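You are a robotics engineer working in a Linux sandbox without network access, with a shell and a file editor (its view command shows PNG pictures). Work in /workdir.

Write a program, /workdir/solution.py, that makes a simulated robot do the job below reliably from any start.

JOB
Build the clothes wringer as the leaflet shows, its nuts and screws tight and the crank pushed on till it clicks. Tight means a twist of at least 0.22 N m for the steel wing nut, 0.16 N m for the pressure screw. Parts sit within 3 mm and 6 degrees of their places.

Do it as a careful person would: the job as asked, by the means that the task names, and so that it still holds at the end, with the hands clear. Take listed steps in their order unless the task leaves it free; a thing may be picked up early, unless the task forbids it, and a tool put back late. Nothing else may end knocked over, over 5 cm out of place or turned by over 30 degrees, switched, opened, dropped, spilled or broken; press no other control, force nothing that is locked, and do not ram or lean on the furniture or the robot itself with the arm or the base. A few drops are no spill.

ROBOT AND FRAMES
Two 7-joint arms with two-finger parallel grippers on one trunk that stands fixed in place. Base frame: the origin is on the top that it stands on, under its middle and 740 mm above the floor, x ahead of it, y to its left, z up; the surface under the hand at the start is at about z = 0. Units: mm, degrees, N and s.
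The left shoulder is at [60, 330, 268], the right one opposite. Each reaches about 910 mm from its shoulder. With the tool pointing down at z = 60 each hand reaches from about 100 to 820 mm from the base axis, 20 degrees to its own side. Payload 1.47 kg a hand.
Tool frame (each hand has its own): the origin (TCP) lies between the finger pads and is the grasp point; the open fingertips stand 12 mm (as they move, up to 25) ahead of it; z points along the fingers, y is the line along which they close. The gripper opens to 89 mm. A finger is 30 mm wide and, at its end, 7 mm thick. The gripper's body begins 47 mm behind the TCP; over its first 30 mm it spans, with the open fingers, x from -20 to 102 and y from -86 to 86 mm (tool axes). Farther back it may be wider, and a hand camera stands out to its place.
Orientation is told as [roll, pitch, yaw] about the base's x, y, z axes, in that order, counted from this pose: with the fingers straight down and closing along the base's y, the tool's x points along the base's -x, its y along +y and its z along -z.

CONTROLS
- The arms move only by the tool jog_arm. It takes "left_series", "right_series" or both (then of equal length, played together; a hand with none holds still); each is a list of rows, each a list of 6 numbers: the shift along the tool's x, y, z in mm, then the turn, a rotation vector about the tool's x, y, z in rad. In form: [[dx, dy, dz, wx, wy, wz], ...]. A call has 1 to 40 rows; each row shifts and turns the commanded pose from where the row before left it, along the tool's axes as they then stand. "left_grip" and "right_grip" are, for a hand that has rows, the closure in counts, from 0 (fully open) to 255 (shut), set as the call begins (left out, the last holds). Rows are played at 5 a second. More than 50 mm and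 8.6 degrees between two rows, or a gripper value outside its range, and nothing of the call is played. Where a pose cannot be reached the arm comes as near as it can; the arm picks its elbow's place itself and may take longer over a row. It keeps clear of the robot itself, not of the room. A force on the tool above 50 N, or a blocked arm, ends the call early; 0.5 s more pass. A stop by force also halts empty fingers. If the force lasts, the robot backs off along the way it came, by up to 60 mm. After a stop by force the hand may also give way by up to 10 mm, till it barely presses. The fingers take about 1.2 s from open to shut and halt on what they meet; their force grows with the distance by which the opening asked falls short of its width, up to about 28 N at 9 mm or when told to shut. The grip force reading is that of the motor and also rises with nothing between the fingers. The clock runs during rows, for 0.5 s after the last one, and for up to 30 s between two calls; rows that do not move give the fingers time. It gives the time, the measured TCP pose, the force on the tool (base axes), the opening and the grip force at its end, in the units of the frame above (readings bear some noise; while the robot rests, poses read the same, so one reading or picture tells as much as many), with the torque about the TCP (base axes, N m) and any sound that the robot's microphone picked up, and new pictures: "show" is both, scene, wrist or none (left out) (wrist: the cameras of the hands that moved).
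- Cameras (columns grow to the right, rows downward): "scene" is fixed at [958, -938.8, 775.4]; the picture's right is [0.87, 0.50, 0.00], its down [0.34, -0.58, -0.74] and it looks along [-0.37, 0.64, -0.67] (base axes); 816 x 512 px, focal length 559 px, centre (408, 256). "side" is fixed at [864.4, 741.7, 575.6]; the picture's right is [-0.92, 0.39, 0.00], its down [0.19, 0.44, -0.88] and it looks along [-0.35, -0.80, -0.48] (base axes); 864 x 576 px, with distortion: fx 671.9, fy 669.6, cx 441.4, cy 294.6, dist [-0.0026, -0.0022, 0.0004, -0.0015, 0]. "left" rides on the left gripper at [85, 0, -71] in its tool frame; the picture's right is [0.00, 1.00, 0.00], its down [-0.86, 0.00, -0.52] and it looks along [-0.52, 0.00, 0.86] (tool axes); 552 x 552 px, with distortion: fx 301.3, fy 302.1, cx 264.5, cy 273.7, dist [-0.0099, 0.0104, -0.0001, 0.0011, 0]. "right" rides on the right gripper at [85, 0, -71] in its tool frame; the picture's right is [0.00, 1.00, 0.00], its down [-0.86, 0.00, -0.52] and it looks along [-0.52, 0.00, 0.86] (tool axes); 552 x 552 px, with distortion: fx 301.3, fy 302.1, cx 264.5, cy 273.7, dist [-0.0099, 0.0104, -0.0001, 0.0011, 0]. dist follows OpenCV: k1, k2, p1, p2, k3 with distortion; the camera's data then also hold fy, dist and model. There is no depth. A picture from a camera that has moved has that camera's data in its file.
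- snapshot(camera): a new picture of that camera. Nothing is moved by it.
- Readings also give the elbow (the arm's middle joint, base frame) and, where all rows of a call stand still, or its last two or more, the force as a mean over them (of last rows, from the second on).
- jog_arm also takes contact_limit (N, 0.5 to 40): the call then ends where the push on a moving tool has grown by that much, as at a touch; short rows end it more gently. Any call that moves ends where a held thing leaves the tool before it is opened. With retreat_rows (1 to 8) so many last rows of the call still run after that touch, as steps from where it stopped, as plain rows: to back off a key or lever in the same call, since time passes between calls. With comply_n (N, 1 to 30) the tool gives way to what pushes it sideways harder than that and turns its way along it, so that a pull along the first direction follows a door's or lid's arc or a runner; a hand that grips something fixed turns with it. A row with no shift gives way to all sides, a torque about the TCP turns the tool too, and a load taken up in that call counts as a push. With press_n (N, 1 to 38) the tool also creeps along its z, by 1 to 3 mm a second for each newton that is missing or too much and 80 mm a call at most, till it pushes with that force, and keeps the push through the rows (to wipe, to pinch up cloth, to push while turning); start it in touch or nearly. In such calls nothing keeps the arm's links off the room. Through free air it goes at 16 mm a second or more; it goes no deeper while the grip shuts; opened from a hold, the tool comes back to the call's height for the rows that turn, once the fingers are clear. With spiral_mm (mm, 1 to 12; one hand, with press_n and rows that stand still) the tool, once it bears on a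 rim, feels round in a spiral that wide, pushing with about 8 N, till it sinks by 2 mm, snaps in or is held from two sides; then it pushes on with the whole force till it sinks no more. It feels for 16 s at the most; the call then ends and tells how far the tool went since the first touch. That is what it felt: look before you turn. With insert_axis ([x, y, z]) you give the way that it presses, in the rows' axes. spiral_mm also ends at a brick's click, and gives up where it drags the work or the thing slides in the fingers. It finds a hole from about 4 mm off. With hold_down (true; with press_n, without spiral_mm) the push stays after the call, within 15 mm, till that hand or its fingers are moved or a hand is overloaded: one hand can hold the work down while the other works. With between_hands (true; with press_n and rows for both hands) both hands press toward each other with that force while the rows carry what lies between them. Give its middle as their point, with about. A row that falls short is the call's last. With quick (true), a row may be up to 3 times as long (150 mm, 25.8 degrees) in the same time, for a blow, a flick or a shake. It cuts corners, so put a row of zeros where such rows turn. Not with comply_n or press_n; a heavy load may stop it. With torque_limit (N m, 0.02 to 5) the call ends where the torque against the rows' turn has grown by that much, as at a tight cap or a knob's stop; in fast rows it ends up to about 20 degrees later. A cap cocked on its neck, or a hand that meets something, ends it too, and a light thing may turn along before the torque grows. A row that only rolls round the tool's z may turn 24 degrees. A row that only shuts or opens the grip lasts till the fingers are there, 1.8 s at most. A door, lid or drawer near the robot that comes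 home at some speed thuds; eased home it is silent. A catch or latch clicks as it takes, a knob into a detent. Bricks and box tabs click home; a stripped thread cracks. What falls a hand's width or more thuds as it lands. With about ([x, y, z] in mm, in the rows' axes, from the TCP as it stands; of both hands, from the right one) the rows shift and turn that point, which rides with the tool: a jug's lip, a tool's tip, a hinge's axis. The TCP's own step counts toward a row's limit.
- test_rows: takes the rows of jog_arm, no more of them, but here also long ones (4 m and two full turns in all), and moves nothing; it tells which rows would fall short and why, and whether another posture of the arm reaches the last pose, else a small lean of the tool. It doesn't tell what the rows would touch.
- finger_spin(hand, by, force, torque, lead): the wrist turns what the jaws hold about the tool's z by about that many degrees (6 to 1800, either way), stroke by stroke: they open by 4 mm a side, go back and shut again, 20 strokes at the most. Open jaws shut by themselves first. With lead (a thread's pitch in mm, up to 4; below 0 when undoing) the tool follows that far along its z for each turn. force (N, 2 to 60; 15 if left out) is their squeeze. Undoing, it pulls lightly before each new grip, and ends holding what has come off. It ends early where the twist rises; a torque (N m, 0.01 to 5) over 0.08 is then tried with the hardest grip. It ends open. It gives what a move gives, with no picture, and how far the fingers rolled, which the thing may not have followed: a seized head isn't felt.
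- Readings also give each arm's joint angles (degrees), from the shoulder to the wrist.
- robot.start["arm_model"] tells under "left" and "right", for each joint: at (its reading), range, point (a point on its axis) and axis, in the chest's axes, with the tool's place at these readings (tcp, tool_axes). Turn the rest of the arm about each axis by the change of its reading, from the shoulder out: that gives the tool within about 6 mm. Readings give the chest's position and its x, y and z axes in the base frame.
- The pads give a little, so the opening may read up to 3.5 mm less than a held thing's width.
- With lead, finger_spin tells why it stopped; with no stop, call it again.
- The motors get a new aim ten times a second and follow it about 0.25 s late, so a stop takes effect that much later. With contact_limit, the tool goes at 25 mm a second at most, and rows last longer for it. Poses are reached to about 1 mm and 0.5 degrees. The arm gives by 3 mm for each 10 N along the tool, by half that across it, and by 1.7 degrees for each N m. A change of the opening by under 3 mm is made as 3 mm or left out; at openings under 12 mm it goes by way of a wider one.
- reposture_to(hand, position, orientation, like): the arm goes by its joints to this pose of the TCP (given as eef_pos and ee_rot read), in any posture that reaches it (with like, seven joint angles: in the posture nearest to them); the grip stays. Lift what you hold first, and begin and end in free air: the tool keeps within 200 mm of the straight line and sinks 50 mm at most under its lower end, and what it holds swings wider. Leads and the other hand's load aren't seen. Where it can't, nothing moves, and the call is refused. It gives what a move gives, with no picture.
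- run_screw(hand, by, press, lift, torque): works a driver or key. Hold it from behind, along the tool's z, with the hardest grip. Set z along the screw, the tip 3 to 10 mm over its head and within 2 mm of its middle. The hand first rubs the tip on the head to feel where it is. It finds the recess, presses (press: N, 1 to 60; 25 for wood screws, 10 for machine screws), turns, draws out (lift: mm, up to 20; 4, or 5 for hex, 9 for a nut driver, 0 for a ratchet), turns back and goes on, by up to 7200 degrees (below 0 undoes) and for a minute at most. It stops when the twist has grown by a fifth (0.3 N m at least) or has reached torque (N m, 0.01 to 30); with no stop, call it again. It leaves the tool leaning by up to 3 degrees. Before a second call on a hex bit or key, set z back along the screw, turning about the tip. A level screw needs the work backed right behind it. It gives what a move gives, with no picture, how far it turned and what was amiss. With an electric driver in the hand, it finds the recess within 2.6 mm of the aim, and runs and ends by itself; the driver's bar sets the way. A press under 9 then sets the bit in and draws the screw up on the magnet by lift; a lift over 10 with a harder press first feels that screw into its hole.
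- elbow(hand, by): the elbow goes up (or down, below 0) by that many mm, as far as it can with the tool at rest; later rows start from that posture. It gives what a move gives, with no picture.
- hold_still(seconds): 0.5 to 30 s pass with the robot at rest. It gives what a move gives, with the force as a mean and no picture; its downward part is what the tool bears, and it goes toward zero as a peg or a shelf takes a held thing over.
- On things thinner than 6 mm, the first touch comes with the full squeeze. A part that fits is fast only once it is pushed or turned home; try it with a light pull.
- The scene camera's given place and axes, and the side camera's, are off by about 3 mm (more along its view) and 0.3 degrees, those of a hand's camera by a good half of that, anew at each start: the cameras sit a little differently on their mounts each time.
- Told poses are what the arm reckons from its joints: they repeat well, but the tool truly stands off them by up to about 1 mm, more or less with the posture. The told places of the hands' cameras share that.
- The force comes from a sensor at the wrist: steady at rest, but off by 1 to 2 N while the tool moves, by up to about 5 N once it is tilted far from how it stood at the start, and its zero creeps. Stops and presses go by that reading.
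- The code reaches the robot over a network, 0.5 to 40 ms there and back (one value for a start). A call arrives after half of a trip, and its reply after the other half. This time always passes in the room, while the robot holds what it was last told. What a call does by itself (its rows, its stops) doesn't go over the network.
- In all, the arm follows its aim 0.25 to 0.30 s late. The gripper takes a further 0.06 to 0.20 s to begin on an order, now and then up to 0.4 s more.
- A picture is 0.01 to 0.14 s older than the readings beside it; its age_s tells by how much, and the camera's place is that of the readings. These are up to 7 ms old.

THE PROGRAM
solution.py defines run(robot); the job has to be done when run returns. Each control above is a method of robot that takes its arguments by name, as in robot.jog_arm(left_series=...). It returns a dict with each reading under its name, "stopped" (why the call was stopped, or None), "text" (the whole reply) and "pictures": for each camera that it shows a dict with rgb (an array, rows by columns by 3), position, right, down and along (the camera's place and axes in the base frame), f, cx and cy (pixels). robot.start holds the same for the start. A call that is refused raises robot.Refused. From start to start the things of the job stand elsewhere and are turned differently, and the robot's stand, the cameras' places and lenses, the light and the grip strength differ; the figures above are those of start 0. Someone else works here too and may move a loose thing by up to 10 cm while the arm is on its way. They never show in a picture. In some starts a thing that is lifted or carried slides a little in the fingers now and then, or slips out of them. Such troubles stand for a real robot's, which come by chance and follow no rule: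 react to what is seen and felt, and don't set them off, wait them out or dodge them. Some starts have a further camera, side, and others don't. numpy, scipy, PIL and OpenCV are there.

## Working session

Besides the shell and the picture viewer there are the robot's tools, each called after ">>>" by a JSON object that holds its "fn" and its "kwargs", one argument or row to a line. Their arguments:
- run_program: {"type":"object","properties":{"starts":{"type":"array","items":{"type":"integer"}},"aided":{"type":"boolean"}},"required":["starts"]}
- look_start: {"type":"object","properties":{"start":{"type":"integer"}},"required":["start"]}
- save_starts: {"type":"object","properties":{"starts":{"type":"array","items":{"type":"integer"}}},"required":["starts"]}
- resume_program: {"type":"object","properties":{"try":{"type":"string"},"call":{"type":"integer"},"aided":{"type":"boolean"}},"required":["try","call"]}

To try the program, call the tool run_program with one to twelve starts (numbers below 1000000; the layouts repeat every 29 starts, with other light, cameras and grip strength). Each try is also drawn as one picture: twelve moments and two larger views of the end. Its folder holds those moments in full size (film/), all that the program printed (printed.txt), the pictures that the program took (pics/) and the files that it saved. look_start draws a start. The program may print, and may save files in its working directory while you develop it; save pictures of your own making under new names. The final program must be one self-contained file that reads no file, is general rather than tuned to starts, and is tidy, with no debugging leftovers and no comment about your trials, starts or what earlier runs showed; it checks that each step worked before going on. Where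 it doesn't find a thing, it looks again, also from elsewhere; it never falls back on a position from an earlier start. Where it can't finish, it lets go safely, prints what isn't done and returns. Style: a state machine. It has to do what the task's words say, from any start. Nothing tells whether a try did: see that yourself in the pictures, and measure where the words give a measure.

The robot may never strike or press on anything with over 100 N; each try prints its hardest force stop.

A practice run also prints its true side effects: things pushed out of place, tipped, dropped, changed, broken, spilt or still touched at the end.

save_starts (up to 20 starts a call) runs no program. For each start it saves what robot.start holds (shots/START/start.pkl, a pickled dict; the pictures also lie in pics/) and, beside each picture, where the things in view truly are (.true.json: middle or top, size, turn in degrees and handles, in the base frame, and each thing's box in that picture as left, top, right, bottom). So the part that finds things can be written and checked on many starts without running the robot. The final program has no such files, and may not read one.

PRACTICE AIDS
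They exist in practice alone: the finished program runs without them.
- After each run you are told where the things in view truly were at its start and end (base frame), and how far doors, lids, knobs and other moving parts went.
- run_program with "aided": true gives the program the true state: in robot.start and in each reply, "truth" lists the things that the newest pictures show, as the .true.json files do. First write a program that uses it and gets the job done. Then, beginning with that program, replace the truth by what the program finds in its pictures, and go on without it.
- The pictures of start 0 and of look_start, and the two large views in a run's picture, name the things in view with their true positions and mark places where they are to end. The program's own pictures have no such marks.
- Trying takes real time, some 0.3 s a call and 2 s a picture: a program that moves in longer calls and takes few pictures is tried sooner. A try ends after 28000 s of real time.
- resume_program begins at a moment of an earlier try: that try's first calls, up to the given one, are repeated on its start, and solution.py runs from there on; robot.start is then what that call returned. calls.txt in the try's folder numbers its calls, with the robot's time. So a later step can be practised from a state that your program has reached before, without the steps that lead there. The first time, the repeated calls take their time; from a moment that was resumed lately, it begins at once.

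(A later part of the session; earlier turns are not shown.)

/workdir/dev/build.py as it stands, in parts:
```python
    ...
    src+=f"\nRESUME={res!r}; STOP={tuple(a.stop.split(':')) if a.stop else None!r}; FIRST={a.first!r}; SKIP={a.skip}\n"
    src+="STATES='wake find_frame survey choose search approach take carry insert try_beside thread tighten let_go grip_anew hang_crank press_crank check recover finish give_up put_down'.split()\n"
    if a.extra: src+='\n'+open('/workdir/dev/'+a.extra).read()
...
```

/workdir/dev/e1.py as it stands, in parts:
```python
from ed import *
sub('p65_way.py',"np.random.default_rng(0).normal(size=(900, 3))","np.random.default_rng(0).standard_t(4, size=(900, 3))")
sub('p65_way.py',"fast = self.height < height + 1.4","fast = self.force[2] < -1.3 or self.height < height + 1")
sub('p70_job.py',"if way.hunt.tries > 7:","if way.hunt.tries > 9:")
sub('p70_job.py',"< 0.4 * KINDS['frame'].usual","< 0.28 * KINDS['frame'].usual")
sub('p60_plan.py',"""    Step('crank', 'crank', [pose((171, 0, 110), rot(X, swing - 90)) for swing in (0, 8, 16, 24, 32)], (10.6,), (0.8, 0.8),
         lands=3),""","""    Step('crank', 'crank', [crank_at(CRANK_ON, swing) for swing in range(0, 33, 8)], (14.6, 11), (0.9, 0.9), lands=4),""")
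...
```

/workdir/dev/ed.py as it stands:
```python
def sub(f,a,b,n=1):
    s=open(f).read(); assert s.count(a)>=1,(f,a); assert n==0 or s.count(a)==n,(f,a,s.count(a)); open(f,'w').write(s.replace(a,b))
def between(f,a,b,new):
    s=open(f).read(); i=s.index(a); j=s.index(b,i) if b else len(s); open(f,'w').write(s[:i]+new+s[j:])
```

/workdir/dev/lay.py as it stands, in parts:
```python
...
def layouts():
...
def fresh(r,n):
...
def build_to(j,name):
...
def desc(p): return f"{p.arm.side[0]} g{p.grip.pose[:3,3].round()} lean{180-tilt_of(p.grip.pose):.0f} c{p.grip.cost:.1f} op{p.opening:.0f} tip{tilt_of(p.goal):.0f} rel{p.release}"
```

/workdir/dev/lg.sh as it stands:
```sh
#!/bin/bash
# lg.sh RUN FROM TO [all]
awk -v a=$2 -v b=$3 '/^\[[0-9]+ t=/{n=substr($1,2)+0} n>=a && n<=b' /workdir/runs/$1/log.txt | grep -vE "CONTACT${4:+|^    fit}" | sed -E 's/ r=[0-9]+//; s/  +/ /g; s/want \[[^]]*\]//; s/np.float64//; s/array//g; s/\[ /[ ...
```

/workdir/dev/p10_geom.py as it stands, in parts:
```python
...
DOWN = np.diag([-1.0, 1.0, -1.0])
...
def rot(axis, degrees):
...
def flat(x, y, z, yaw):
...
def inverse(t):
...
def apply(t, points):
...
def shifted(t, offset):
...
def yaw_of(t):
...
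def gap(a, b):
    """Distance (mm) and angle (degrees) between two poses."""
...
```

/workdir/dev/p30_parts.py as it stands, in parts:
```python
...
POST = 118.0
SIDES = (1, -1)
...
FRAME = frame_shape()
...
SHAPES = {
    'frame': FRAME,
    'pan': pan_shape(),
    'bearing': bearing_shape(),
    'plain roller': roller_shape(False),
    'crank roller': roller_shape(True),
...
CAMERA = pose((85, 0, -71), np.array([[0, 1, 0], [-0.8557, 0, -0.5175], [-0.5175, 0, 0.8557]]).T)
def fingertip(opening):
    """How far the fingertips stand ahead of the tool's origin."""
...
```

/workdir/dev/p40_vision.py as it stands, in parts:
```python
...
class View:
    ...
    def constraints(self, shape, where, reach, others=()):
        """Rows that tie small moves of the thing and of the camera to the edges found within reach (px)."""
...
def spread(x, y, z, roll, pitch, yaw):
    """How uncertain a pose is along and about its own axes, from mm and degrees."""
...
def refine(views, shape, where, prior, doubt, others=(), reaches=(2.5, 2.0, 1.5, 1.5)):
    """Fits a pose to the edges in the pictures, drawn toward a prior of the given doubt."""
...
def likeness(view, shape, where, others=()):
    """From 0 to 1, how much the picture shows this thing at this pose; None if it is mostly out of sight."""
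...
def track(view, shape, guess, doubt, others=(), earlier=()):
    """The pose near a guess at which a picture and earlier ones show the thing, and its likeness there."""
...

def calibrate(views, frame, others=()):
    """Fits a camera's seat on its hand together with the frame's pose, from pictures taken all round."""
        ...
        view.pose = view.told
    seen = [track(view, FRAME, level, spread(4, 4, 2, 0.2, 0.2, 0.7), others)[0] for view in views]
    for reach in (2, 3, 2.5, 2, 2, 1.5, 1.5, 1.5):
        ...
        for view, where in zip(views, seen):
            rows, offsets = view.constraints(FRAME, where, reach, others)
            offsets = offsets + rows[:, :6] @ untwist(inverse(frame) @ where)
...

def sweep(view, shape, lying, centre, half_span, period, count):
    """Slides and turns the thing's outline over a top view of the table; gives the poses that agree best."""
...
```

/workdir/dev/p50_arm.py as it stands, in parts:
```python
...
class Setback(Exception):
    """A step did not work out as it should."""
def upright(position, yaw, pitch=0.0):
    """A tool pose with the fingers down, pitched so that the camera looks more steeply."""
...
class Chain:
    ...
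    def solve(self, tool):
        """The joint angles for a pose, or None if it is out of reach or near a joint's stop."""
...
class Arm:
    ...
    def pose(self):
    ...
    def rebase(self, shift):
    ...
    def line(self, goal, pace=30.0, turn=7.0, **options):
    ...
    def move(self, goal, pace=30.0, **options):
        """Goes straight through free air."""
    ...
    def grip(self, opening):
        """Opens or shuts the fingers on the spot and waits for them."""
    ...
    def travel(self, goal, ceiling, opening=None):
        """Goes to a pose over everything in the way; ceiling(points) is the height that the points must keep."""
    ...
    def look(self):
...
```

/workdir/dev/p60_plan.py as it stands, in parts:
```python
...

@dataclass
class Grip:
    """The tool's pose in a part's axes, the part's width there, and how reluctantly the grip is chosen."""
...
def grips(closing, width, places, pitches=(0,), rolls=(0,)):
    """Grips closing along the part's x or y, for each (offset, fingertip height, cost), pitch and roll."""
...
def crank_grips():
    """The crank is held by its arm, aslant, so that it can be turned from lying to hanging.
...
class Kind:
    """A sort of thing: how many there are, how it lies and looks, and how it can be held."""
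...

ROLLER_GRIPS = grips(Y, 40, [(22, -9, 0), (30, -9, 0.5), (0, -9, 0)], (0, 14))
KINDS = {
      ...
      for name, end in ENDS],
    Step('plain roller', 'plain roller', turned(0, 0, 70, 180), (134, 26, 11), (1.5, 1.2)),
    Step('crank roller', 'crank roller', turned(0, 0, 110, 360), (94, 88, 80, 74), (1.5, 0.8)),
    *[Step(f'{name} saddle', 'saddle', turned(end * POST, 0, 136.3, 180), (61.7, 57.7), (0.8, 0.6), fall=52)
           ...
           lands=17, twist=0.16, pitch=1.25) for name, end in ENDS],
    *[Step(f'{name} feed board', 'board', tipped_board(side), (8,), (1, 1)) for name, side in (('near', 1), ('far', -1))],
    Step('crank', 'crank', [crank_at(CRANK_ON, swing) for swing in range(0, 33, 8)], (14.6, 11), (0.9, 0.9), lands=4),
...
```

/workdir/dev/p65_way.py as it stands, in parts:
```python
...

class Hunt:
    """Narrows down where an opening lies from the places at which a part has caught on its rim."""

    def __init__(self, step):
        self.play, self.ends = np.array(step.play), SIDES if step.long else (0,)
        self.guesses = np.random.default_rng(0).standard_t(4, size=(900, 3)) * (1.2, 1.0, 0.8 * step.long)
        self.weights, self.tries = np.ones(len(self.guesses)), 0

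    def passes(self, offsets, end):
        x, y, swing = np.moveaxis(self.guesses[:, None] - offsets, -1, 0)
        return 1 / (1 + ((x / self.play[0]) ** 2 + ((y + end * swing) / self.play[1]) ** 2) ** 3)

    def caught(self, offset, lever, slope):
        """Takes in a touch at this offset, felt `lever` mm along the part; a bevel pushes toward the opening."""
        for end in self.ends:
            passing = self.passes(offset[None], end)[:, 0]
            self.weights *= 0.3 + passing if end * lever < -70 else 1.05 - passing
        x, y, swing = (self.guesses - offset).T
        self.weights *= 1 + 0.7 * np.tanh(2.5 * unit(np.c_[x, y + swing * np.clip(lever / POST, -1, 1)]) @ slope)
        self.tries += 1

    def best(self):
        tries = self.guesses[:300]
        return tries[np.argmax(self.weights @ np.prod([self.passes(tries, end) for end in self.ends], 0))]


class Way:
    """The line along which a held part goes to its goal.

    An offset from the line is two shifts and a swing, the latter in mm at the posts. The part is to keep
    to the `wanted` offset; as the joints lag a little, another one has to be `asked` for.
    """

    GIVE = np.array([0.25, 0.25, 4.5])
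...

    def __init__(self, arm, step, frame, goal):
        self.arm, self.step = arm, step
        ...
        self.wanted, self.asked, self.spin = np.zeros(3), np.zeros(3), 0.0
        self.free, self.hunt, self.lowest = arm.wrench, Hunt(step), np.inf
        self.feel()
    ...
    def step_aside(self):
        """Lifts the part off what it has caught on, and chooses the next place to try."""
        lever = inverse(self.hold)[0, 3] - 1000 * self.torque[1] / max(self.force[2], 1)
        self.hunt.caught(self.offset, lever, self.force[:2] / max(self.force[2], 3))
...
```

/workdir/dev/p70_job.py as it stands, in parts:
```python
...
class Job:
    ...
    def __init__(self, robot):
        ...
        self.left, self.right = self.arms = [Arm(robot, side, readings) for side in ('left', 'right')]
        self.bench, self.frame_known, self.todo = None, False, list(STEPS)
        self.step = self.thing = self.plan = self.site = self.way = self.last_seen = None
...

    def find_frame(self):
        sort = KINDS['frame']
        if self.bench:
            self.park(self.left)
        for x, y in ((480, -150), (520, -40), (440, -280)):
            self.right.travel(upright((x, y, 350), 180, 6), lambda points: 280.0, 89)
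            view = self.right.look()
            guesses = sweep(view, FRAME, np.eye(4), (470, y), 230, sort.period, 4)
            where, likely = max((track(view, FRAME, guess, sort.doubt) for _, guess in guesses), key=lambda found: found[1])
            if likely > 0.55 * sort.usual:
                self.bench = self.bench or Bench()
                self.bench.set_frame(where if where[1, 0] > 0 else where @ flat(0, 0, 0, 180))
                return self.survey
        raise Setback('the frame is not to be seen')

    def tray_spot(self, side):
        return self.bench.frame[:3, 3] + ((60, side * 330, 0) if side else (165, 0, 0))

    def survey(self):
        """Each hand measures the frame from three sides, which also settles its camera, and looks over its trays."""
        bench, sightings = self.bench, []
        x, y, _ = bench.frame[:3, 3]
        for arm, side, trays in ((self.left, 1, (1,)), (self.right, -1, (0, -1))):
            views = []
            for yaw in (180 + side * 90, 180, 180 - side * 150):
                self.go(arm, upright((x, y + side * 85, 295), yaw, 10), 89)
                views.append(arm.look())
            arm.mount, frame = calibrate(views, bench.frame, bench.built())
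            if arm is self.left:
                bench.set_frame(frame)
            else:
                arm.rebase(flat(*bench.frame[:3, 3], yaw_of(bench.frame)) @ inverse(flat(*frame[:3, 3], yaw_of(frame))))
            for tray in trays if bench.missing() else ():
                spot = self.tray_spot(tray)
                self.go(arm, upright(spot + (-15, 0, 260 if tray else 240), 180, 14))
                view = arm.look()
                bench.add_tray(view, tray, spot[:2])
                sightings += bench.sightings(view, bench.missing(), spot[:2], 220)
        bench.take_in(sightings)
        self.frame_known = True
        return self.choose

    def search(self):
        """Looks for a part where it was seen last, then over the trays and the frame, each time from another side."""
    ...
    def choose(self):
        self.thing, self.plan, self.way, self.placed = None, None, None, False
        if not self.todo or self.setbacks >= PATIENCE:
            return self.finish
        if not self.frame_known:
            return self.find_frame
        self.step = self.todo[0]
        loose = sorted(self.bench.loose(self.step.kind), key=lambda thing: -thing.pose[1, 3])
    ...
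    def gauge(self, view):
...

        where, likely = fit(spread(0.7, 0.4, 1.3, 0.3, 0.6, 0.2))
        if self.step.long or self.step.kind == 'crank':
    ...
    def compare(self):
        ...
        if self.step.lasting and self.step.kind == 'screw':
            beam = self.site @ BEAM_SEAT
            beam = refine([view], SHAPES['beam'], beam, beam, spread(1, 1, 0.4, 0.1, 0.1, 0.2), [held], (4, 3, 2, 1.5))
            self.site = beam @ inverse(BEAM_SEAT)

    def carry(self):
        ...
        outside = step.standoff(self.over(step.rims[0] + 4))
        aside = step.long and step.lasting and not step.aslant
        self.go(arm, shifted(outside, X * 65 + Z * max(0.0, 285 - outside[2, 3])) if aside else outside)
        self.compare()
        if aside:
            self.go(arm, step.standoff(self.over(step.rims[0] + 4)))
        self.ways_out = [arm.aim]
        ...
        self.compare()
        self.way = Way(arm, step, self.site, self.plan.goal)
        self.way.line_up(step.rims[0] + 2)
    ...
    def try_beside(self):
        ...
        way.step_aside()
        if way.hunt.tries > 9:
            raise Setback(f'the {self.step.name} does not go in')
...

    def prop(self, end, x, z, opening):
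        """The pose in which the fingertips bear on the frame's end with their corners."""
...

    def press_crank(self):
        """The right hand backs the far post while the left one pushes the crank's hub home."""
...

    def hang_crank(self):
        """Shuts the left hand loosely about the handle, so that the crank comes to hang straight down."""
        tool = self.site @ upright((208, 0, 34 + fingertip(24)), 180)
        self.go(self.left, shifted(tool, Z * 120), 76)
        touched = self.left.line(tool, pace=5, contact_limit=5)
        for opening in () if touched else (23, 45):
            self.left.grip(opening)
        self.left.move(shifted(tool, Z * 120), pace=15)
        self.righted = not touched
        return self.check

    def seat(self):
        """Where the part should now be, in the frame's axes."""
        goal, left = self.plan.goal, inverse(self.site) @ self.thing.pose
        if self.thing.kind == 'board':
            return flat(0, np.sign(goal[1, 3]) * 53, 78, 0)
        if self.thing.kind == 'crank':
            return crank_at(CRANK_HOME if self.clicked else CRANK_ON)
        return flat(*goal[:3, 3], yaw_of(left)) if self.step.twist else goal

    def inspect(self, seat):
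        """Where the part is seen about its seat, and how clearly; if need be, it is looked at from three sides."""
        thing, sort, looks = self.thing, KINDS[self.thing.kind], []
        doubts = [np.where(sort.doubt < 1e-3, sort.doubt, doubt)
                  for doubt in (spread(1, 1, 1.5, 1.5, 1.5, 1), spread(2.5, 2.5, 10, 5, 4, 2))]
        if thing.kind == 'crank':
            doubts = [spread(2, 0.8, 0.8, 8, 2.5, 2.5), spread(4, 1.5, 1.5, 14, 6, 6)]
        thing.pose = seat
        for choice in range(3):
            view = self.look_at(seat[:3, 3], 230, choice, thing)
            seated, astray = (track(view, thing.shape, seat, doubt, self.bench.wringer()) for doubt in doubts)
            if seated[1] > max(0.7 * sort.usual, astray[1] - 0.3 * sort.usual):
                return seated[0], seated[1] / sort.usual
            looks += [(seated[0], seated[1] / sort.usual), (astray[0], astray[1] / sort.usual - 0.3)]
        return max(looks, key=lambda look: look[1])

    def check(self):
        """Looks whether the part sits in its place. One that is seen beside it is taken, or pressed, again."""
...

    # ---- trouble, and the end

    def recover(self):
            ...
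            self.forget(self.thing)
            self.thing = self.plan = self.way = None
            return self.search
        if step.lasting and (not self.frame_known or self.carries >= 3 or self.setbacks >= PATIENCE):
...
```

```bash
cd /workdir/dev; python - <<'E'
from ed import *
# ---- hunt
between('p65_way.py','class Hunt:','class Way:','''class Hunt:
    """Narrows down where an opening lies from the places at which a part has caught on its rim."""

    def __init__(self, step, scale):
        self.play, self.ends = np.array(step.play), SIDES if step.long else (0,)
        self.guesses = np.random.default_rng(0).standard_t(4, size=(900, 3)) * (1.2, 1.1, 0.8 * step.long) * scale
        self.weights, self.hints, self.tries = np.ones(len(self.guesses)), 1.0, 0

    def passes(self, offsets, end):
        x, y, swing = np.moveaxis(self.guesses[:, None] - offsets, -1, 0)
        return 1 / (1 + ((x / self.play[0]) ** 2 + ((y + end * swing) / self.play[1]) ** 2) ** 3)

    def caught(self, offset, lever, slope):
        """Takes in a touch at this offset, felt `lever` mm along the part.

        A bevel pushes toward the opening; a slope that friction alone can explain tells nothing.
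        """
        for end in self.ends:
            passing = self.passes(offset[None], end)[:, 0]
            self.weights *= 0.3 + passing if end * lever < -70 else 1.05 - passing
        x, y, swing = (self.guesses - offset).T
        toward = unit(np.c_[x, y + swing * np.clip(lever / POST, -1, 1)]) @ unit(slope)
        steepness = max(np.linalg.norm(slope) - 0.2, 0)
        self.hints = np.clip(self.hints * (1 + 0.75 * np.tanh(4 * steepness * toward)), 0.2, 2.5)
        self.tries += 1

    def best(self):
        tries = self.guesses[:300]
        passing = np.prod([self.passes(tries, end) for end in self.ends], 0)
        return tries[np.argmax((self.weights * self.hints) @ passing)]


''')
sub('p65_way.py','def __init__(self, arm, step, frame, goal):','def __init__(self, arm, step, frame, goal, doubt):')
sub('p65_way.py','Hunt(step), np.inf','Hunt(step, doubt), np.inf')
sub('p65_way.py','''        lever = inverse(self.hold)[0, 3] - 1000''','''        sunk = self.height + 0.7 - self.step.rims[0]
        if self.step.twist and not self.hunt.tries and 1 < abs(sunk) < 7:
            # A part that sits higher or lower than it seemed to is off along the camera's line of sight.
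            sight = (inverse(self.hold) @ CAMERA)[:3, 3] - Z * SHAPES[self.step.kind].high[2] / 2
            self.hunt.guesses[::2, :2] += sunk * sight[:2] / sight[2]
        lever = inverse(self.hold)[0, 3] - 1000''')
# ---- steps
sub('p60_plan.py',"(134, 26, 11), (1.5, 1.2)),","(134, 26, 11), (1.5, 1.2), lands=6),")
sub('p60_plan.py',"(94, 88, 80, 74), (1.5, 0.8)),","(94, 88, 80, 74), (1.5, 0.8), lands=7),")
sub('p60_plan.py',"""tipped_board(side), (8,), (1, 1)) for name, side in (('near', 1), ('far', -1))],""","""tipped_board(side), (8,), (1, 1), lands=4.6)
      for name, side in (('near', 1), ('far', -1))],""")
# ---- job
J='p70_job.py'
sub(J,"self.bench, self.frame_known, self.todo = None, False, list(STEPS)","self.bench, self.surveyed, self.frame_known, self.todo = None, False, False, list(STEPS)")
between(J,'    def find_frame(self):','    def search(self):','''    def find_frame(self):
        sort = KINDS['frame']
        if self.bench:
            self.park(self.left)
        for x, y in ((480, -150), (520, -40), (440, -280)):
            self.right.travel(upright((x, y, 350), 180, 6), lambda points: 280.0, 89)
            view = self.right.look()
            fits = [track(view, FRAME, guess, sort.doubt)
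                    for _, guess in sweep(view, FRAME, np.eye(4), (470, y), 230, sort.period, 4)]
            where, likely = max(fits, key=lambda fit: fit[1])
            if likely > 0.55 * sort.usual:
                self.bench = self.bench or Bench()
                self.bench.set_frame(where if where[1, 0] > 0 else where @ flat(0, 0, 0, 180))
                return self.measure_frame if self.surveyed else self.survey
        raise Setback('the frame is not to be seen')

    def measure_frame(self):
        """Measures the frame anew from both ends, where the built-in parts hide least of it."""
        bench, sort, views = self.bench, KINDS['frame'], []
        for arm, end in zip(self.arms, SIDES):
            self.go(arm, bench.frame @ upright((end * 200, 0, 260), 90 + end * 90), 89)
            views.append(arm.look())
        where, likely = track(views[1], FRAME, bench.frame, sort.doubt, bench.built(), views[:1])
        bench.set_frame(where)
        where, likely = track(views[1], FRAME, where, sort.doubt / 3, bench.built(), views[:1])
        if likely < 0.55 * sort.usual:
            self.setbacks += 1
            return self.find_frame if self.setbacks < PATIENCE else self.finish
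        bench.set_frame(where)
        self.frame_known = True
        return self.choose

    def tray_spot(self, side):
        return self.bench.frame[:3, 3] + ((60, side * 330, 0) if side else (165, 0, 0))

    def survey(self):
        """Each hand measures the frame from three sides, which also settles its camera, and looks over its trays."""
        bench, sightings = self.bench, []
        x, y, _ = bench.frame[:3, 3]
        for arm, side, trays in ((self.left, 1, (1,)), (self.right, -1, (0, -1))):
            views = []
            for yaw in (180 + side * 90, 180, 180 - side * 150):
                self.go(arm, upright((x, y + side * 85, 295), yaw, 10), 89)
                views.append(arm.look())
            mount, frame = calibrate(views, bench.frame)
            if min(likeness(view, FRAME, frame) or 0 for view in views) < 0.5 * KINDS['frame'].usual:
                raise Setback('the frame is no longer where it was')
            arm.mount, level = mount, flat(*frame[:3, 3], yaw_of(frame))
            if arm is self.left:
                bench.set_frame(frame)
            else:
                arm.rebase(flat(*bench.frame[:3, 3], yaw_of(bench.frame)) @ inverse(level))
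            for tray in trays:
                spot = self.tray_spot(tray)
                self.go(arm, upright(spot + (-15, 0, 260 if tray else 240), 180, 14))
                view = arm.look()
                bench.add_tray(view, tray, spot[:2])
                sightings += bench.sightings(view, bench.missing(), spot[:2], 220)
        bench.take_in(sightings)
        self.surveyed = self.frame_known = True
        return self.choose

''')
sub(J,'''        if not self.frame_known:
            return self.find_frame
        self.step''','''        if not self.frame_known:
            return self.measure_frame if self.surveyed else self.find_frame
        self.step''')
sub(J,"where, likely = fit(spread(0.7, 0.4, 1.3, 0.3, 0.6, 0.2))","where, likely = fit(spread(0.7, 0.4, 0.5 if self.step.kind == 'screw' else 1.3, 0.3, 0.6, 0.2))")
sub(J,'''            beam = self.site @ BEAM_SEAT
            beam = refine([view], SHAPES['beam'], beam, beam, spread(1, 1, 0.4, 0.1, 0.1, 0.2), [held], (4, 3, 2, 1.5))
''','''            beam, _ = track(view, SHAPES['beam'], self.site @ BEAM_SEAT, spread(1.2, 1.2, 0.4, 0.1, 0.1, 0.2), [held])
''')
sub(J,'''        aside = step.long and step.lasting and not step.aslant
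''','''        aside = step.long and step.lasting and not step.aslant
        if step.lasting and step.kind == 'crank':
            # The elbow drifts during the long turn; a halt well away from the leaflet lets it be raised again.
            self.go(arm, shifted(outside, X * 70 + Z * 110))
''')
sub(J,"self.way = Way(arm, step, self.site, self.plan.goal)","self.way = Way(arm, step, self.site, self.plan.goal, doubt=0.6 + 0.4 * self.carries)")
sub(J,"if way.hunt.tries > 9:","if way.hunt.tries > 13:")
between(J,'    def prop(self','    def press_crank','''    def fingertips_at(self, spot, turn, opening):
        """The pose in which the fingertips' corners away from the camera are at a spot in the frame's axes."""
        return self.site @ pose(spot - turn @ DOWN @ (-15.5, 0, fingertip(opening)), turn @ DOWN)

    def prop(self, end, x, z, opening):
        """The pose in which the fingertips bear on the frame's end."""
        return self.fingertips_at((x, 0, z), rot(Y, end * 30) @ rot(Z, 90 + end * 90), opening)

''')
between(J,'    def hang_crank(self):','    def seat(self):','''    def hang_crank(self):
        """Shuts the left hand loosely about the handle, so that the crank comes to hang straight down."""
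        aside = apply(inverse(self.site) @ self.thing.pose, (46, 70.3, 0))[1] / 2
        beside, below = (self.site @ upright((208, y, 34 + fingertip(24)), 180) for y in (aside, 0))
        self.go(self.left, shifted(beside, Z * 120), 76)
        touched = self.left.line(beside, pace=5, contact_limit=5) or self.left.line(below, pace=3, contact_limit=8)
        for opening in () if touched else (23, 45):
            self.left.grip(opening)
        self.left.move(shifted(self.left.aim, Z * 120), pace=15)
        self.righted = not touched
        return self.check

    def rub_board(self):
        """Feels whether a board's higher end lies on top of its pin, and if so rubs it about till it drops."""
        board = inverse(self.site) @ self.thing.pose
        side, end = np.sign(board[1, 3]), np.copysign(1, board[2, 0] * board[0, 0])
        tools = [self.fingertips_at((end * 92, side * 53, 102), rot(X, -side * lean) @ rot(Z, side * 90), 0)
                 for lean in (24, 32, 40)]
        options = [(arm, tool) for tool in tools for arm in self.arms
                   if self.bench.reachable(arm, tool) and self.bench.room_for(shifted(tool, -Z * 20), 0, self.thing, 4)]
        if not options:
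            self.righted = True
            return self.check
        arm, tool = min(options, key=lambda option: strain(*option))
        self.go(arm, tool @ pose((0, 0, -60)), 0)
        arm.move(tool, pace=8, contact_limit=8)
        arm.line(shifted(tool, -Z * 22), pace=1, contact_limit=3)
        self.righted = tool[2, 3] - arm.pose[2, 3] > 13
        if not self.righted:
            turns = np.linspace(0, 4, 70)
            spiral = (1 + 1.6 * turns) * np.array([0.3 * np.cos(2 * np.pi * turns), np.sin(2 * np.pi * turns), 0 * turns])
            arm.play([shifted(arm.aim, self.site[:3, :3] @ offset) for offset in spiral.T])
        arm.move(tool, pace=8)
        arm.move(tool @ pose((0, 0, -60)), pace=15)
        return self.check

''')
between(J,'    def check(self):','    # ---- trouble','''    def mend(self, seat):
        """The state that puts right what is amiss with the part as it is seen, or None if it sits well."""
        thing, off = self.thing, inverse(seat) @ self.thing.pose
        distance, angle = gap(seat, thing.pose)
        if thing.kind == 'crank':
            return self.hang_crank if angle > 3 and not self.righted else None if self.clicked else self.press_crank
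        if thing.kind == 'board' and (abs(off[2, 0]) > 0.02 or off[2, 3] > 5) and not self.righted:
            return self.rub_board
        if (distance > 5 or angle > 12) and not self.step.twist:
            if self.setbacks < PATIENCE - 3 and make_plan(self.bench, self.arms, [thing], self.step):
                return self.choose
            print(f'The {self.step.name} does not seem to sit right, and cannot be taken again.')
        return None

    def check(self):
        """Looks whether the part sits in its place."""
        thing, seat = self.thing, self.seat()
        thing.pose, likely = self.inspect(self.site @ seat)
        if likely < 0.5:
            self.placed = False
            raise Setback(f'the {self.step.name} is not to be seen in its place')
        mend = self.mend(self.site @ seat)
        if mend:
            self.setbacks += 1
            return mend if self.setbacks < PATIENCE else self.finish
        thing.seat = seat
        self.bench.set_frame(self.bench.frame)
        self.todo.pop(0)
        self.setbacks, self.searches, self.last_seen, self.bench.doubted, self.bench.failed = 0, 0, None, [], []
        return self.choose

''')
sub(J,"self.thing, self.plan, self.way, self.placed = None, None, None, False","self.thing = self.plan = self.way = None\n        self.placed = self.righted = False")
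sub('p40_vision.py',"def calibrate(views, frame, others=()):","def calibrate(views, frame):")
sub('p40_vision.py',"spread(4, 4, 2, 0.2, 0.2, 0.7), others)[0]","spread(4, 4, 2, 0.2, 0.2, 0.7))[0]")
sub('p40_vision.py',"view.constraints(FRAME, where, reach, others)","view.constraints(FRAME, where, reach)")
sub('build.py',"hang_crank press_crank","hang_crank rub_board measure_frame press_crank")
E
grep -n "righted" p70_job.py
```

```text
15:        self.placed = self.clicked = self.righted = False
157:        self.placed = self.righted = False
388:        self.clicked, self.righted = vice.clicked, False
401:        self.righted = not touched
413:            self.righted = True
419:        self.righted = tool[2, 3] - arm.pose[2, 3] > 13
420:        if not self.righted:
458:            return self.hang_crank if angle > 3 and not self.righted else None if self.clicked else self.press_crank
459:        if thing.kind == 'board' and (abs(off[2, 0]) > 0.02 or off[2, 3] > 5) and not self.righted:
```

```bash
cd /workdir/dev; python - <<'E'
from ed import *
J='p70_job.py'
between(J,'    def fingertips_at(self','    def press_crank','''    def fingertips_at(self, spot, turn, opening, corner):
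        """The pose in which the fingertips' corners, on the camera's side (1) or the other (-1), are at a spot."""
        return self.site @ pose(spot - turn @ DOWN @ (15.5 * corner, 0, fingertip(opening)), turn @ DOWN)

    def prop(self, end, x, z, opening):
        """The pose in which the fingertips bear on the frame's end."""
        return self.fingertips_at((x, 0, z), rot(Y, end * 30) @ rot(Z, 90 + end * 90), opening, -1)

''')
sub(J,"rot(X, -side * lean) @ rot(Z, side * 90), 0)","rot(X, -side * lean) @ rot(Z, -side * 90), 0, 1)")
between('p60_plan.py','ROLLER_GRIPS =','@dataclass\nclass Step','''ROLLER_GRIPS = (grips(Y, 40, [(22, -9, 0), (30, -9, 0.5), (0, -9, 0)], (0, 14))
                + grips(Y, 40, [(0, -5, 2), (25, -5, 2), (50, -7, 4)]))
BOARD_GRIPS = (grips(Y, 45.6, [(20, -7.5, 0), (0, -7.5, 0.3), (40, -7.5, 1)], rolls=(13.5, -13.5))
               + grips(Y, 44, [(0, -4.5, 1), (25, -4.5, 1.5), (0, -2.5, 2), (50, -3.5, 2.5), (80, -3.5, 4)]))
SADDLE_GRIPS = (grips(X, 33, [(15, -8, 0), (0, -8, 0.5)], (0, 12))
                + [grip for yaw in (0, 45, 90, 135) for grip in grips(rot(Z, yaw) @ X, 8, [(0, 3, 2), (10, 3, 3)])])
BEARING_GRIPS = (grips(X, 33, [(15, 1, 0), (0, 1, 1)], (0, 12)) + grips(X, 33, [(15, 4.5, 2), (24, 1, 3)])
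                 + grips(Y, 38, [(0, 1, 2), (15, 1, 3), (0, 4.5, 3)]))
SPRING_GRIPS = [grip for yaw in range(0, 180, 30)
                for grip in grips(rot(Z, yaw) @ X, 17.5, [(0, 17.5, 0.5 * bool(yaw % 90)), (9, 17.5, 3)])]
KINDS = {
    'frame': Kind(1, (0,), 180, 0.46, spread(12, 5, 0.7, 0.2, 0.2, 1.5), []),
    'beam': Kind(1, (22, 10), 180, 1.0, spread(5, 3, 2, 2, 0.7, 1),
                 grips(Y, 54, [(20, -5, 0), (0, -5, 0.3)], (0, 10)) + grips(Y, 54, [(0, -2, 2), (45, -5, 3)])),
    'board': Kind(2, (20, 8), 180, 0.88, spread(6, 4, 3, 7, 2, 1.5), BOARD_GRIPS),
    'bar': Kind(1, (20, 8), 180, 0.77, spread(5, 3, 2, 2, 0.7, 1),
                grips(Y, 32, [(20, -6, 0), (0, -6, 0.3), (0, -3, 1.5), (45, -4, 3)], (0, 10))),
    'crank roller': Kind(1, (24,), 360, 0.63, spread(6, 3, 1.5, 0.01, 0.7, 1), ROLLER_GRIPS),
    'plain roller': Kind(1, (24,), 180, 0.78, spread(6, 3, 1.5, 0.01, 0.7, 1), ROLLER_GRIPS),
    'pan': Kind(1, (14,), 180, 0.55, spread(6, 3, 1.5, 1, 0.7, 1),
                grips(Y, 50, [(22, -1, 0), (22, 3, 1)], (0, 10)) + grips(Y, 50, [(0, 3, 2), (50, 3, 3), (80, 3, 5)])),
    'crank': Kind(1, (14.7,), 360, 0.6, spread(3, 3, 1, 1, 1, 2), crank_grips()),
    'saddle': Kind(2, (18,), 180, 0.41, spread(2.5, 2.5, 1, 1.5, 1.5, 5), SADDLE_GRIPS),
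    'bearing': Kind(2, (14,), 180, 0.42, spread(2.5, 2.5, 1, 1.5, 1.5, 5), BEARING_GRIPS),
    'screw': Kind(2, (4,), 180, 0.42, spread(3, 3, 1, 1, 1, 6), grips(Y, 7.4, [(0, 36, 0)])),
    'nut': Kind(2, (4,), 180, 0.43, spread(2, 2, 1, 1, 1, 7), grips(Y, 3.5, [(0, 11, 0)])),
    'spring': Kind(2, (4,), 1, 0.63, spread(2, 2, 1, 1, 1, 0.01), SPRING_GRIPS),
}


''')
E
cat > t58.py <<'E'
from lay import *
import sys
for s,(r,n) in list(layouts().items())[int(sys.argv[1])::2]:
    j=fresh(r,n); b=j.bench
    if b.missing(): continue
    build_to(j,'crank'); out=[]; j.site=b.frame
    for side in SIDES:
      th=[t for t in b.things if t.kind=='board' and t.seat[1,3]*side>0][0]
      for end in SIDES:
        o=[(round(strain(arm,tool),1),arm.side[0],lean) for lean in (24,32,40) for tool in [j.fingertips_at((end*92,side*53,102),rot(X,-side*lean)@rot(Z,-side*90),0,1)] for arm in j.arms if b.reachable(arm,tool) and b.room_for(shifted(tool,-Z*20),0,th,4)]
        out.append(min(o) if o else None)
    f=make_plan(b,j.arms,b.loose('crank'),STEPS[-1])
    if f:
        p=f[1]; o=STEPS[-1].standoff(b.frame@STEPS[-1].before(p.goal,18.6)@p.grip.pose); m=shifted(o,X*70+Z*110)
        out.append((b.reachable(p.arm,m),p.arm.chain.solve(m),m[:3,3].round()))
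    print(s,out,flush=True)
E
(python t58.py 0 > /tmp/a0 &  python t58.py 1 > /tmp/a1; wait); cat /tmp/a0 /tmp/a1 | sed 's/  */ /g; s/np.float64//g; s/array//g' | sort -n | cut -c1-220
```

```text
0 [None, ((2.9), 'l', 40), (1.1, 'r', 32), (0.1, 'r', 32), (True, ([ 46.73, -6.19, 0. , 129.16, -41.87, 36.72, 72.67]), ([458., 8., 257.]))]
1 [None, ((2.0), 'l', 40), (0.6, 'r', 32), (0.0, 'r', 32), (True, ([ 50.23, -3.5 , 0. , 128.9 , -58.2 , 40.85, 94.41]), ([460., 13., 247.]))]
2 [None, ((4.3), 'l', 32), (0.3, 'r', 32), (0.0, 'r', 32), (True, ([ 44.95, -10.97, 0. , 133.78, -42.27, 37.74, 74.05]), ([452., -26., 258.]))]
3 [None, ((4.0), 'l', 32), (0.4, 'r', 32), (0.0, 'r', 32), (True, ([ 46.14, -9.3 , 0. , 135.53, -59.63, 36.1 , 91.53]), ([458., -21., 247.]))]
4 [None, None, (0.6, 'r', 32), (0.0, 'r', 32), (True, ([ 41.92, -11.67, 0. , 138.34, -60.13, 31.89, 88.11]), ([466., -42., 248.]))]
5 [None, ((3.2), 'l', 32), (0.4, 'r', 32), (0.0, 'r', 32), (True, ([ 47.61, -7.24, 0. , 133.05, -58.93, 38.62, 93.15]), ([460., -12., 248.]))]
6 [None, None, (0.4, 'r', 32), (0.0, 'r', 32), (True, ([ 46.39, -3.23, 0. , 128.35, -57.52, 42.4 , 95.2 ]), ([484., -19., 247.]))]
7 [None, ((1.2), 'l', 40), (2.0, 'r', 32), (0.1, 'r', 32), (True, ([ 53.06, 3.1 , 0. , 117.89, -42.32, 42.81, 78.91]), ([456., 72., 257.]))]
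8 [None, ((0.3), 'r', 40), (0.7, 'l', 32), (0.2, 'r', 32), (True, ([ 62.63, 21.87, 0. , 96.51, -52.01, 53.48, 94.89]), ([459., 178., 244.]))]
10 [None, ((3.7), 'l', 32), (0.3, 'r', 32), (0.0, 'r', 32), (True, ([ 46.45, -8.57, 0. , 135.02, -59.61, 37.38, 93.06]), ([459., -22., 244.]))]
11 [None, ((2.7), 'l', 32), (0.5, 'r', 32), (0.0, 'r', 32), (True, ([ 46.7 , -2.06, 0. , 127.59, -58.2 , 41.98, 95.84]), ([486., -13., 244.]))]
12 [None, ((5.3), 'l', 32), (0.1, 'r', 32), (0.0, 'r', 32), (True, ([ 44.11, -14.52, 0. , 138.01, -41.83, 35.08, 70.98]), ([440., -36., 256.]))]
13 [None, ((5.3), 'l', 32), (0.3, 'r', 32), (0.0, 'r', 32), (True, ([ 43.18, -12.71, 0. , 136.02, -41.86, 35.51, 71.38]), ([453., -37., 257.]))]
14 [None, ((4.3), 'l', 32), (0.9, 'r', 32), (0.1, 'r', 32), (True, ([ 44.85, -8.61, 0. , 135.07, -59.78, 33.27, 88.98]), ([464., -16., 248.]))]
15 [None, ((5.5), 'l', 40), (0.5, 'r', 32), (0.1, 'r', 32), (True, ([ 43.59, -14.17, 0. , 138.05, -40.37, 32.27, 66.16]), ([441., -27., 257.]))]
17 [None, ((5.1), 'l', 32), (0.2, 'r', 32), (0.0, 'r', 32), (True, ([ 44.4 , -13.89, 0. , 137.23, -41.8 , 35.27, 71.03]), ([442., -32., 257.]))]
18 [None, ((4.3), 'l', 32), (0.7, 'r', 32), (0.0, 'r', 32), (True, ([ 45.41, -10.12, 0. , 136.63, -59.83, 33.12, 88.95]), ([455., -17., 248.]))]
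20 [None, None, (0.1, 'r', 32), (0.0, 'r', 32), (True, ([ 43.44, -15.88, 0. , 139.39, -41.6 , 34.48, 70.04]), ([438., -43., 256.]))]
21 [None, ((3.5), 'l', 32), (0.3, 'r', 32), (0.0, 'r', 32), (True, ([ 46.93, -8.14, 0. , 133.92, -58.69, 38.95, 93.23]), ([461., -22., 248.]))]
22 [None, ((2.7), 'l', 32), (0.6, 'r', 32), (0.0, 'r', 32), (True, ([ 47.33, -3.24, 0. , 128.42, -57.98, 41.47, 94.73]), ([479., -9., 248.]))]
23 [None, ((1.6), 'l', 40), (0.7, 'r', 32), (0.0, 'r', 32), (True, ([ 52.39, -2.53, 0. , 127.7 , -57.66, 41.35, 94.24]), ([451., 30., 247.]))]
24 [None, ((2.4), 'l', 40), (0.6, 'r', 32), (0.0, 'r', 32), (True, ([ 49.66, -7.97, 0. , 131.13, -42.55, 37.21, 74.16]), ([434., 18., 256.]))]
25 [None, ((4.4), 'l', 32), (0.6, 'r', 32), (0.0, 'r', 32), (True, ([ 44.6 , -10.23, 0. , 133.54, -42. , 35.77, 71.84]), ([454., -19., 257.]))]
26 [((0.5), 'r', 32), ((3.5), 'l', 32), (1.1, 'r', 32), (0.1, 'r', 32)]
27 [None, ((5.1), 'l', 32), (0.5, 'r', 32), (0.0, 'r', 32), (True, ([ 43.35, -10.6 , 0. , 137.01, -59.51, 33.83, 89.21]), ([465., -36., 248.]))]
28 [None, ((4.4), 'l', 32), (0.3, 'r', 32), (0.0, 'r', 32), (True, ([ 44.9 , -10.36, 0. , 137.18, -60.34, 34.82, 91.41]), ([458., -30., 244.]))]
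```

```bash
cd /workdir/dev; python - <<'E'
from ed import *
J='p70_job.py'
between(J,'    def fingertips_at(self','    def press_crank','''    def prop(self, end, x, z, opening):
        """The pose in which the fingertips bear on the frame's end with their corners."""
        lean = rot(Y, end * 30) @ rot(Z, 90 + end * 90) @ DOWN
        return self.site @ pose((x, 0, z) - lean @ (-15.5, 0, fingertip(opening)), lean)

''')
between(J,"        tools = [self.fingertips_at(","        options = [(arm, tool)","""        tools = [self.site @ pose((end * 78, side * 47.5, 104), rot(X, -side * lean)) @ upright(Z * fingertip(0), yaw)
                 for lean in (20, 25, 30) for yaw in (0, 180)]
""")
E
cat > t58.py <<'E'
from lay import *
import sys
for s,(r,n) in list(layouts().items())[int(sys.argv[1])::2]:
    j=fresh(r,n); b=j.bench
    if b.missing(): continue
    build_to(j,'crank'); out=[]; j.site=b.frame
    for side in SIDES:
      th=[t for t in b.things if t.kind=='board' and t.seat[1,3]*side>0][0]
      for end in SIDES:
        o=[(round(float(strain(arm,tool)),1),arm.side[0],lean,yaw) for lean in (20,25,30) for yaw in (0,180) for tool in [b.frame@pose((end * 78, side * 47.5, 104), rot(X, -side * lean)) @ upright(Z * fingertip(0), yaw)] for arm in j.arms if b.reachable(arm,tool) and b.room_for(shifted(tool,-Z*20),0,th,4)]
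        out.append(min(o) if o else None)
    print(s,out,flush=True)
E
(python t58.py 0 > /tmp/a0 &  python t58.py 1 > /tmp/a1; wait); cat /tmp/a0 /tmp/a1 | sed 's/  */ /g; s/np.float64//g; s/array//g' | sort -n | cut -c1-220
```

```text
0 [(0.0, 'r', 25, 180), (2.3, 'l', 30, 0), (0.3, 'r', 25, 180), (0.1, 'r', 25, 0)]
1 [(0.0, 'r', 25, 180), (1.5, 'l', 30, 0), (0.1, 'r', 25, 180), (0.1, 'r', 25, 180)]
2 [(0.0, 'r', 25, 180), (3.2, 'l', 30, 0), (0.0, 'r', 25, 180), (0.1, 'r', 25, 0)]
3 [(0.0, 'r', 25, 180), (2.9, 'l', 30, 0), (0.1, 'r', 25, 180), (0.1, 'r', 25, 0)]
4 [(0.0, 'r', 25, 180), (4.6, 'l', 30, 0), (0.1, 'r', 25, 180), (0.1, 'r', 25, 0)]
5 [(0.0, 'r', 25, 180), (2.3, 'l', 30, 0), (0.1, 'r', 25, 180), (0.1, 'r', 25, 0)]
6 [(0.0, 'r', 25, 180), (2.3, 'l', 25, 0), (0.0, 'r', 25, 180), (0.1, 'r', 25, 180)]
7 [(0.0, 'r', 25, 180), (0.0, 'r', 25, 180), (0.8, 'r', 25, 180), (0.1, 'r', 25, 180)]
8 [(0.4, 'r', 25, 180), (0.0, 'r', 25, 180), (0.3, 'l', 25, 0), (0.0, 'r', 25, 180)]
10 [(0.0, 'r', 25, 180), (2.7, 'l', 30, 0), (0.0, 'r', 25, 180), (0.1, 'r', 25, 0)]
11 [(0.0, 'r', 25, 180), (2.1, 'l', 25, 0), (0.1, 'r', 25, 180), (0.1, 'r', 25, 180)]
12 [(0.0, 'r', 25, 180), (4.1, 'l', 30, 0), (0.0, 'r', 25, 180), (0.1, 'r', 25, 0)]
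13 [(0.0, 'r', 25, 180), (4.1, 'l', 30, 0), (0.0, 'r', 25, 180), (0.1, 'r', 25, 0)]
14 [(0.0, 'r', 25, 180), (3.2, 'l', 30, 0), (0.2, 'r', 25, 180), (0.1, 'r', 25, 0)]
15 [(0.0, 'r', 25, 180), (4.4, 'l', 30, 0), (0.1, 'r', 25, 180), (0.1, 'r', 25, 0)]
17 [(0.0, 'r', 25, 180), (3.9, 'l', 30, 0), (0.0, 'r', 25, 180), (0.1, 'r', 25, 0)]
18 [(0.0, 'r', 25, 180), (3.2, 'l', 30, 0), (0.1, 'r', 25, 180), (0.1, 'r', 25, 0)]
20 [(0.0, 'r', 25, 180), (4.5, 'l', 30, 0), (0.0, 'r', 25, 180), (0.1, 'r', 25, 0)]
21 [(0.0, 'r', 25, 180), (2.6, 'l', 30, 0), (0.0, 'r', 25, 180), (0.1, 'r', 25, 0)]
22 [(0.0, 'r', 25, 180), (2.2, 'l', 25, 0), (0.1, 'r', 25, 180), (0.1, 'r', 25, 180)]
23 [(0.0, 'r', 25, 180), (1.2, 'l', 30, 0), (0.1, 'r', 25, 180), (0.1, 'r', 25, 180)]
24 [(0.0, 'r', 25, 180), (1.8, 'l', 30, 0), (0.1, 'r', 25, 180), (0.1, 'r', 25, 0)]
25 [(0.0, 'r', 25, 180), (3.3, 'l', 30, 0), (0.1, 'r', 25, 180), (0.1, 'r', 25, 0)]
26 [(0.0, 'r', 25, 180), (2.6, 'l', 30, 0), (0.3, 'r', 25, 180), (0.1, 'r', 25, 0)]
27 [(0.0, 'r', 25, 180), (3.9, 'l', 30, 0), (0.1, 'r', 25, 180), (0.1, 'r', 25, 0)]
28 [(0.0, 'r', 25, 180), (3.4, 'l', 30, 0), (0.0, 'r', 25, 180), (0.1, 'r', 25, 0)]
```

```bash
cd /workdir/dev; cat > t59.py <<'E'
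from lay import *
import sys,collections
rng=np.random.default_rng(int(sys.argv[1])); res=collections.defaultdict(collections.Counter); T=collections.defaultdict(list); bad=[]
names=['drip pan','right bearing','left bearing','plain roller','crank roller','right saddle','left saddle','right spring','left spring','pressure bar','top beam','right wing nut','left wing nut','right pressure screw','near feed board','crank']
for s,(r,n) in list(layouts().items())[int(sys.argv[1])::6]:
    j=fresh(r,n); b=j.bench
    if b.missing(): continue
    for name in names:
        build_to(j,name); st=j.todo[0]; th=b.loose(st.kind)[0]; home=th.pose; done=0
        for _ in range(300):
            a=rng.uniform(0,6.28); d=rng.uniform(40,100); xy=home[:2,3]+d*np.array([np.cos(a),np.sin(a)]); yaw=yaw_of(home)+rng.uniform(-25,25)
            ps=[flat(*xy,f-th.shape.low[2],yaw) for f in (0,4,14)]
            ps=[p for p in ps if clearance(th.shape,shifted(p,Z*1.5),b.tray_solids())>0.5]
            if not ps or clearance(th.shape,ps[0],b.solids(th))<4 or (ps[0][2,3]+th.shape.low[2]>10 and not st.long) or xy[0]>720: continue
            th.pose=ps[0]; t0=time.time()
            k='direct' if make_plan(b,j.arms,[th],st) else 'detour' if make_detour(b,j.arms,[th],st) else 'none'
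            T[st.kind].append(time.time()-t0); res[st.kind][k]+=1; done+=1
            if k=='none': bad.append((s,name,th.pose[:3,3].round().tolist(),[(o.kind,round(c)) for o in b.things if o is not th for c in [clearance(th.shape,th.pose,[(o.shape,o.pose)])] if c<8]))
            if done==5: break
        th.pose=home
for k in res: print(k,dict(res[k]),'max t %.1f'%max(T[k]))
for x in bad: print(x)
E
(timeout 560 python t59.py 0 > /tmp/a0 &  timeout 560 python t59.py 1 > /tmp/a1; wait); cat /tmp/a0 /tmp/a1
```

```text
(no output)
```

```bash
cd /workdir/dev; cat > t60.py <<'E'
from lay import *
import cProfile,pstats
j=fresh(*layouts()[0]); b=j.bench
print({k:len(v.grips) for k,v in KINDS.items()})
for name in ['drip pan','right bearing','plain roller','right saddle','right spring','right wing nut','near feed board']:
    build_to(j,name); st=j.todo[0]; t0=time.time(); f=make_plan(b,j.arms,b.loose(st.kind),st); print(name,round(time.time()-t0,2),desc(f[1]))
j=state('019_start19',88); b=j.bench; st=j.todo[0]; th=b.loose('bearing')
pr=cProfile.Profile(); pr.enable(); t0=time.time()
f=make_plan(b,j.arms,th,st); print(f,time.time()-t0); f=make_detour(b,j.arms,th,st); print(f and (desc(f[2]),(b.frame@f[2].goal)[:3,3]),time.time()-t0)
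pr.disable(); pstats.Stats(pr).sort_stats('cumtime').print_stats(14)
E
timeout 500 python t60.py | cut -c1-170
```

```text
{'frame': 0, 'beam': 24, 'board': 36, 'bar': 36, 'crank roller': 40, 'plain roller': 40, 'pan': 34, 'crank': 16, 'saddle': 42, 'bearing': 34, 'screw': 2, 'nut': 2, 'sprinTraceback (most recent call last):
  File "/workdir/dev/t60.py", line 6, in <module>
    build_to(j,name); st=j.todo[0]; t0=time.time(); f=make_plan(b,j.arms,b.loose(st.kind),st); print(name,round(time.time()-t0,2),desc(f[1]))
                                                                                                                                       ~^^^
TypeError: 'NoneType' object is not subscriptable
```

```bash
cd /workdir/dev; cat > t60.py <<'E'
from lay import *
import cProfile,pstats
j=fresh(*layouts()[0]); b=j.bench
from t30 import why
print([(t.kind,t.pose[:3,3].round().tolist()) for t in b.things if t.kind in('pan','bar')])
for name in ['drip pan','right bearing','plain roller','right saddle','right spring','right wing nut','near feed board']:
    build_to(j,name); st=j.todo[0]; t0=time.time(); f=make_plan(b,j.arms,b.loose(st.kind),st); print(name,round(time.time()-t0,2),f and desc(f[1]))
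j=state('019_start19',88); b=j.bench; st=j.todo[0]; th=b.loose('bearing')
pr=cProfile.Profile(); pr.enable(); t0=time.time()
f=make_plan(b,j.arms,th,st); print(f,time.time()-t0); f=make_detour(b,j.arms,th,st); print(f and (desc(f[2]),(b.frame@f[2].goal)[:3,3]),time.time()-t0)
pr.disable(); pstats.Stats(pr).sort_stats('cumtime').print_stats(14)
E
timeout 500 python t60.py | cut -c1-170;  ./lg.sh 016_start0 20 140 x | grep -E "^\[|Setb|took" | head -30
```

```text
[('bar', [532.0, 115.0, 20.0]), ('pan', [534.0, 48.0, 14.0]), ('bar', [463.0, -173.0, 169.0])]
drip pan 2.56 None
right bearing 10.07 None
plain roller 0.7 None
right saddle 8.59 None
right spring 95.22 None
right wing nut 0.28 r g[ 0.  0. 35.] lean0 c0.0 op18 tip0 rel0.0
near feed board 1.08 r g[40.  4. 15.] lean14 c1.6 op60 tip20 rel0.0
None 4.649162292480469e-05
None 8.702278137207031e-05
         9 function calls in 0.000 seconds

   Ordered by: cumulative time

   ncalls  tottime  percall  cumtime  percall filename:lineno(function)
        2    0.000    0.000    0.000    0.000 {built-in method builtins.print}
        1    0.000    0.000    0.000    0.000 /workdir/dev/p60_plan.py:414(make_plan)
        1    0.000    0.000    0.000    0.000 {method 'disable' of '_lsprof.Profiler' objects}
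        1    0.000    0.000    0.000    0.000 {built-in method builtins.sorted}
        3    0.000    0.000    0.000    0.000 {built-in method time.time}
        1    0.000    0.000    0.000    0.000 /workdir/dev/p60_plan.py:449(make_detour)


[26 t=71] choose: drip pan 
[26 t=71] approach: drip pan ('right', ([-22. , 0. , 25.58]), (1.0), 64.0, 0.0, True, 0)
[30 t=84] take: drip pan 
[33 t=90] carry: drip pan (50.0, ([-0.5 , 0.2 , -1.1 , -0.04, -0.01, 0.]))
[41 t=102] insert: drip pan 
[67 t=139] try_beside: drip pan 
[72 t=144] insert: drip pan 
[80 t=154] try_beside: drip pan 
[84 t=159] insert: drip pan 
[99 t=177] try_beside: drip pan 
[103 t=182] insert: drip pan 
[110 t=190] try_beside: drip pan 
[115 t=195] insert: drip pan 
[130 t=213] try_beside: drip pan 
[134 t=218] insert: drip pan 
```

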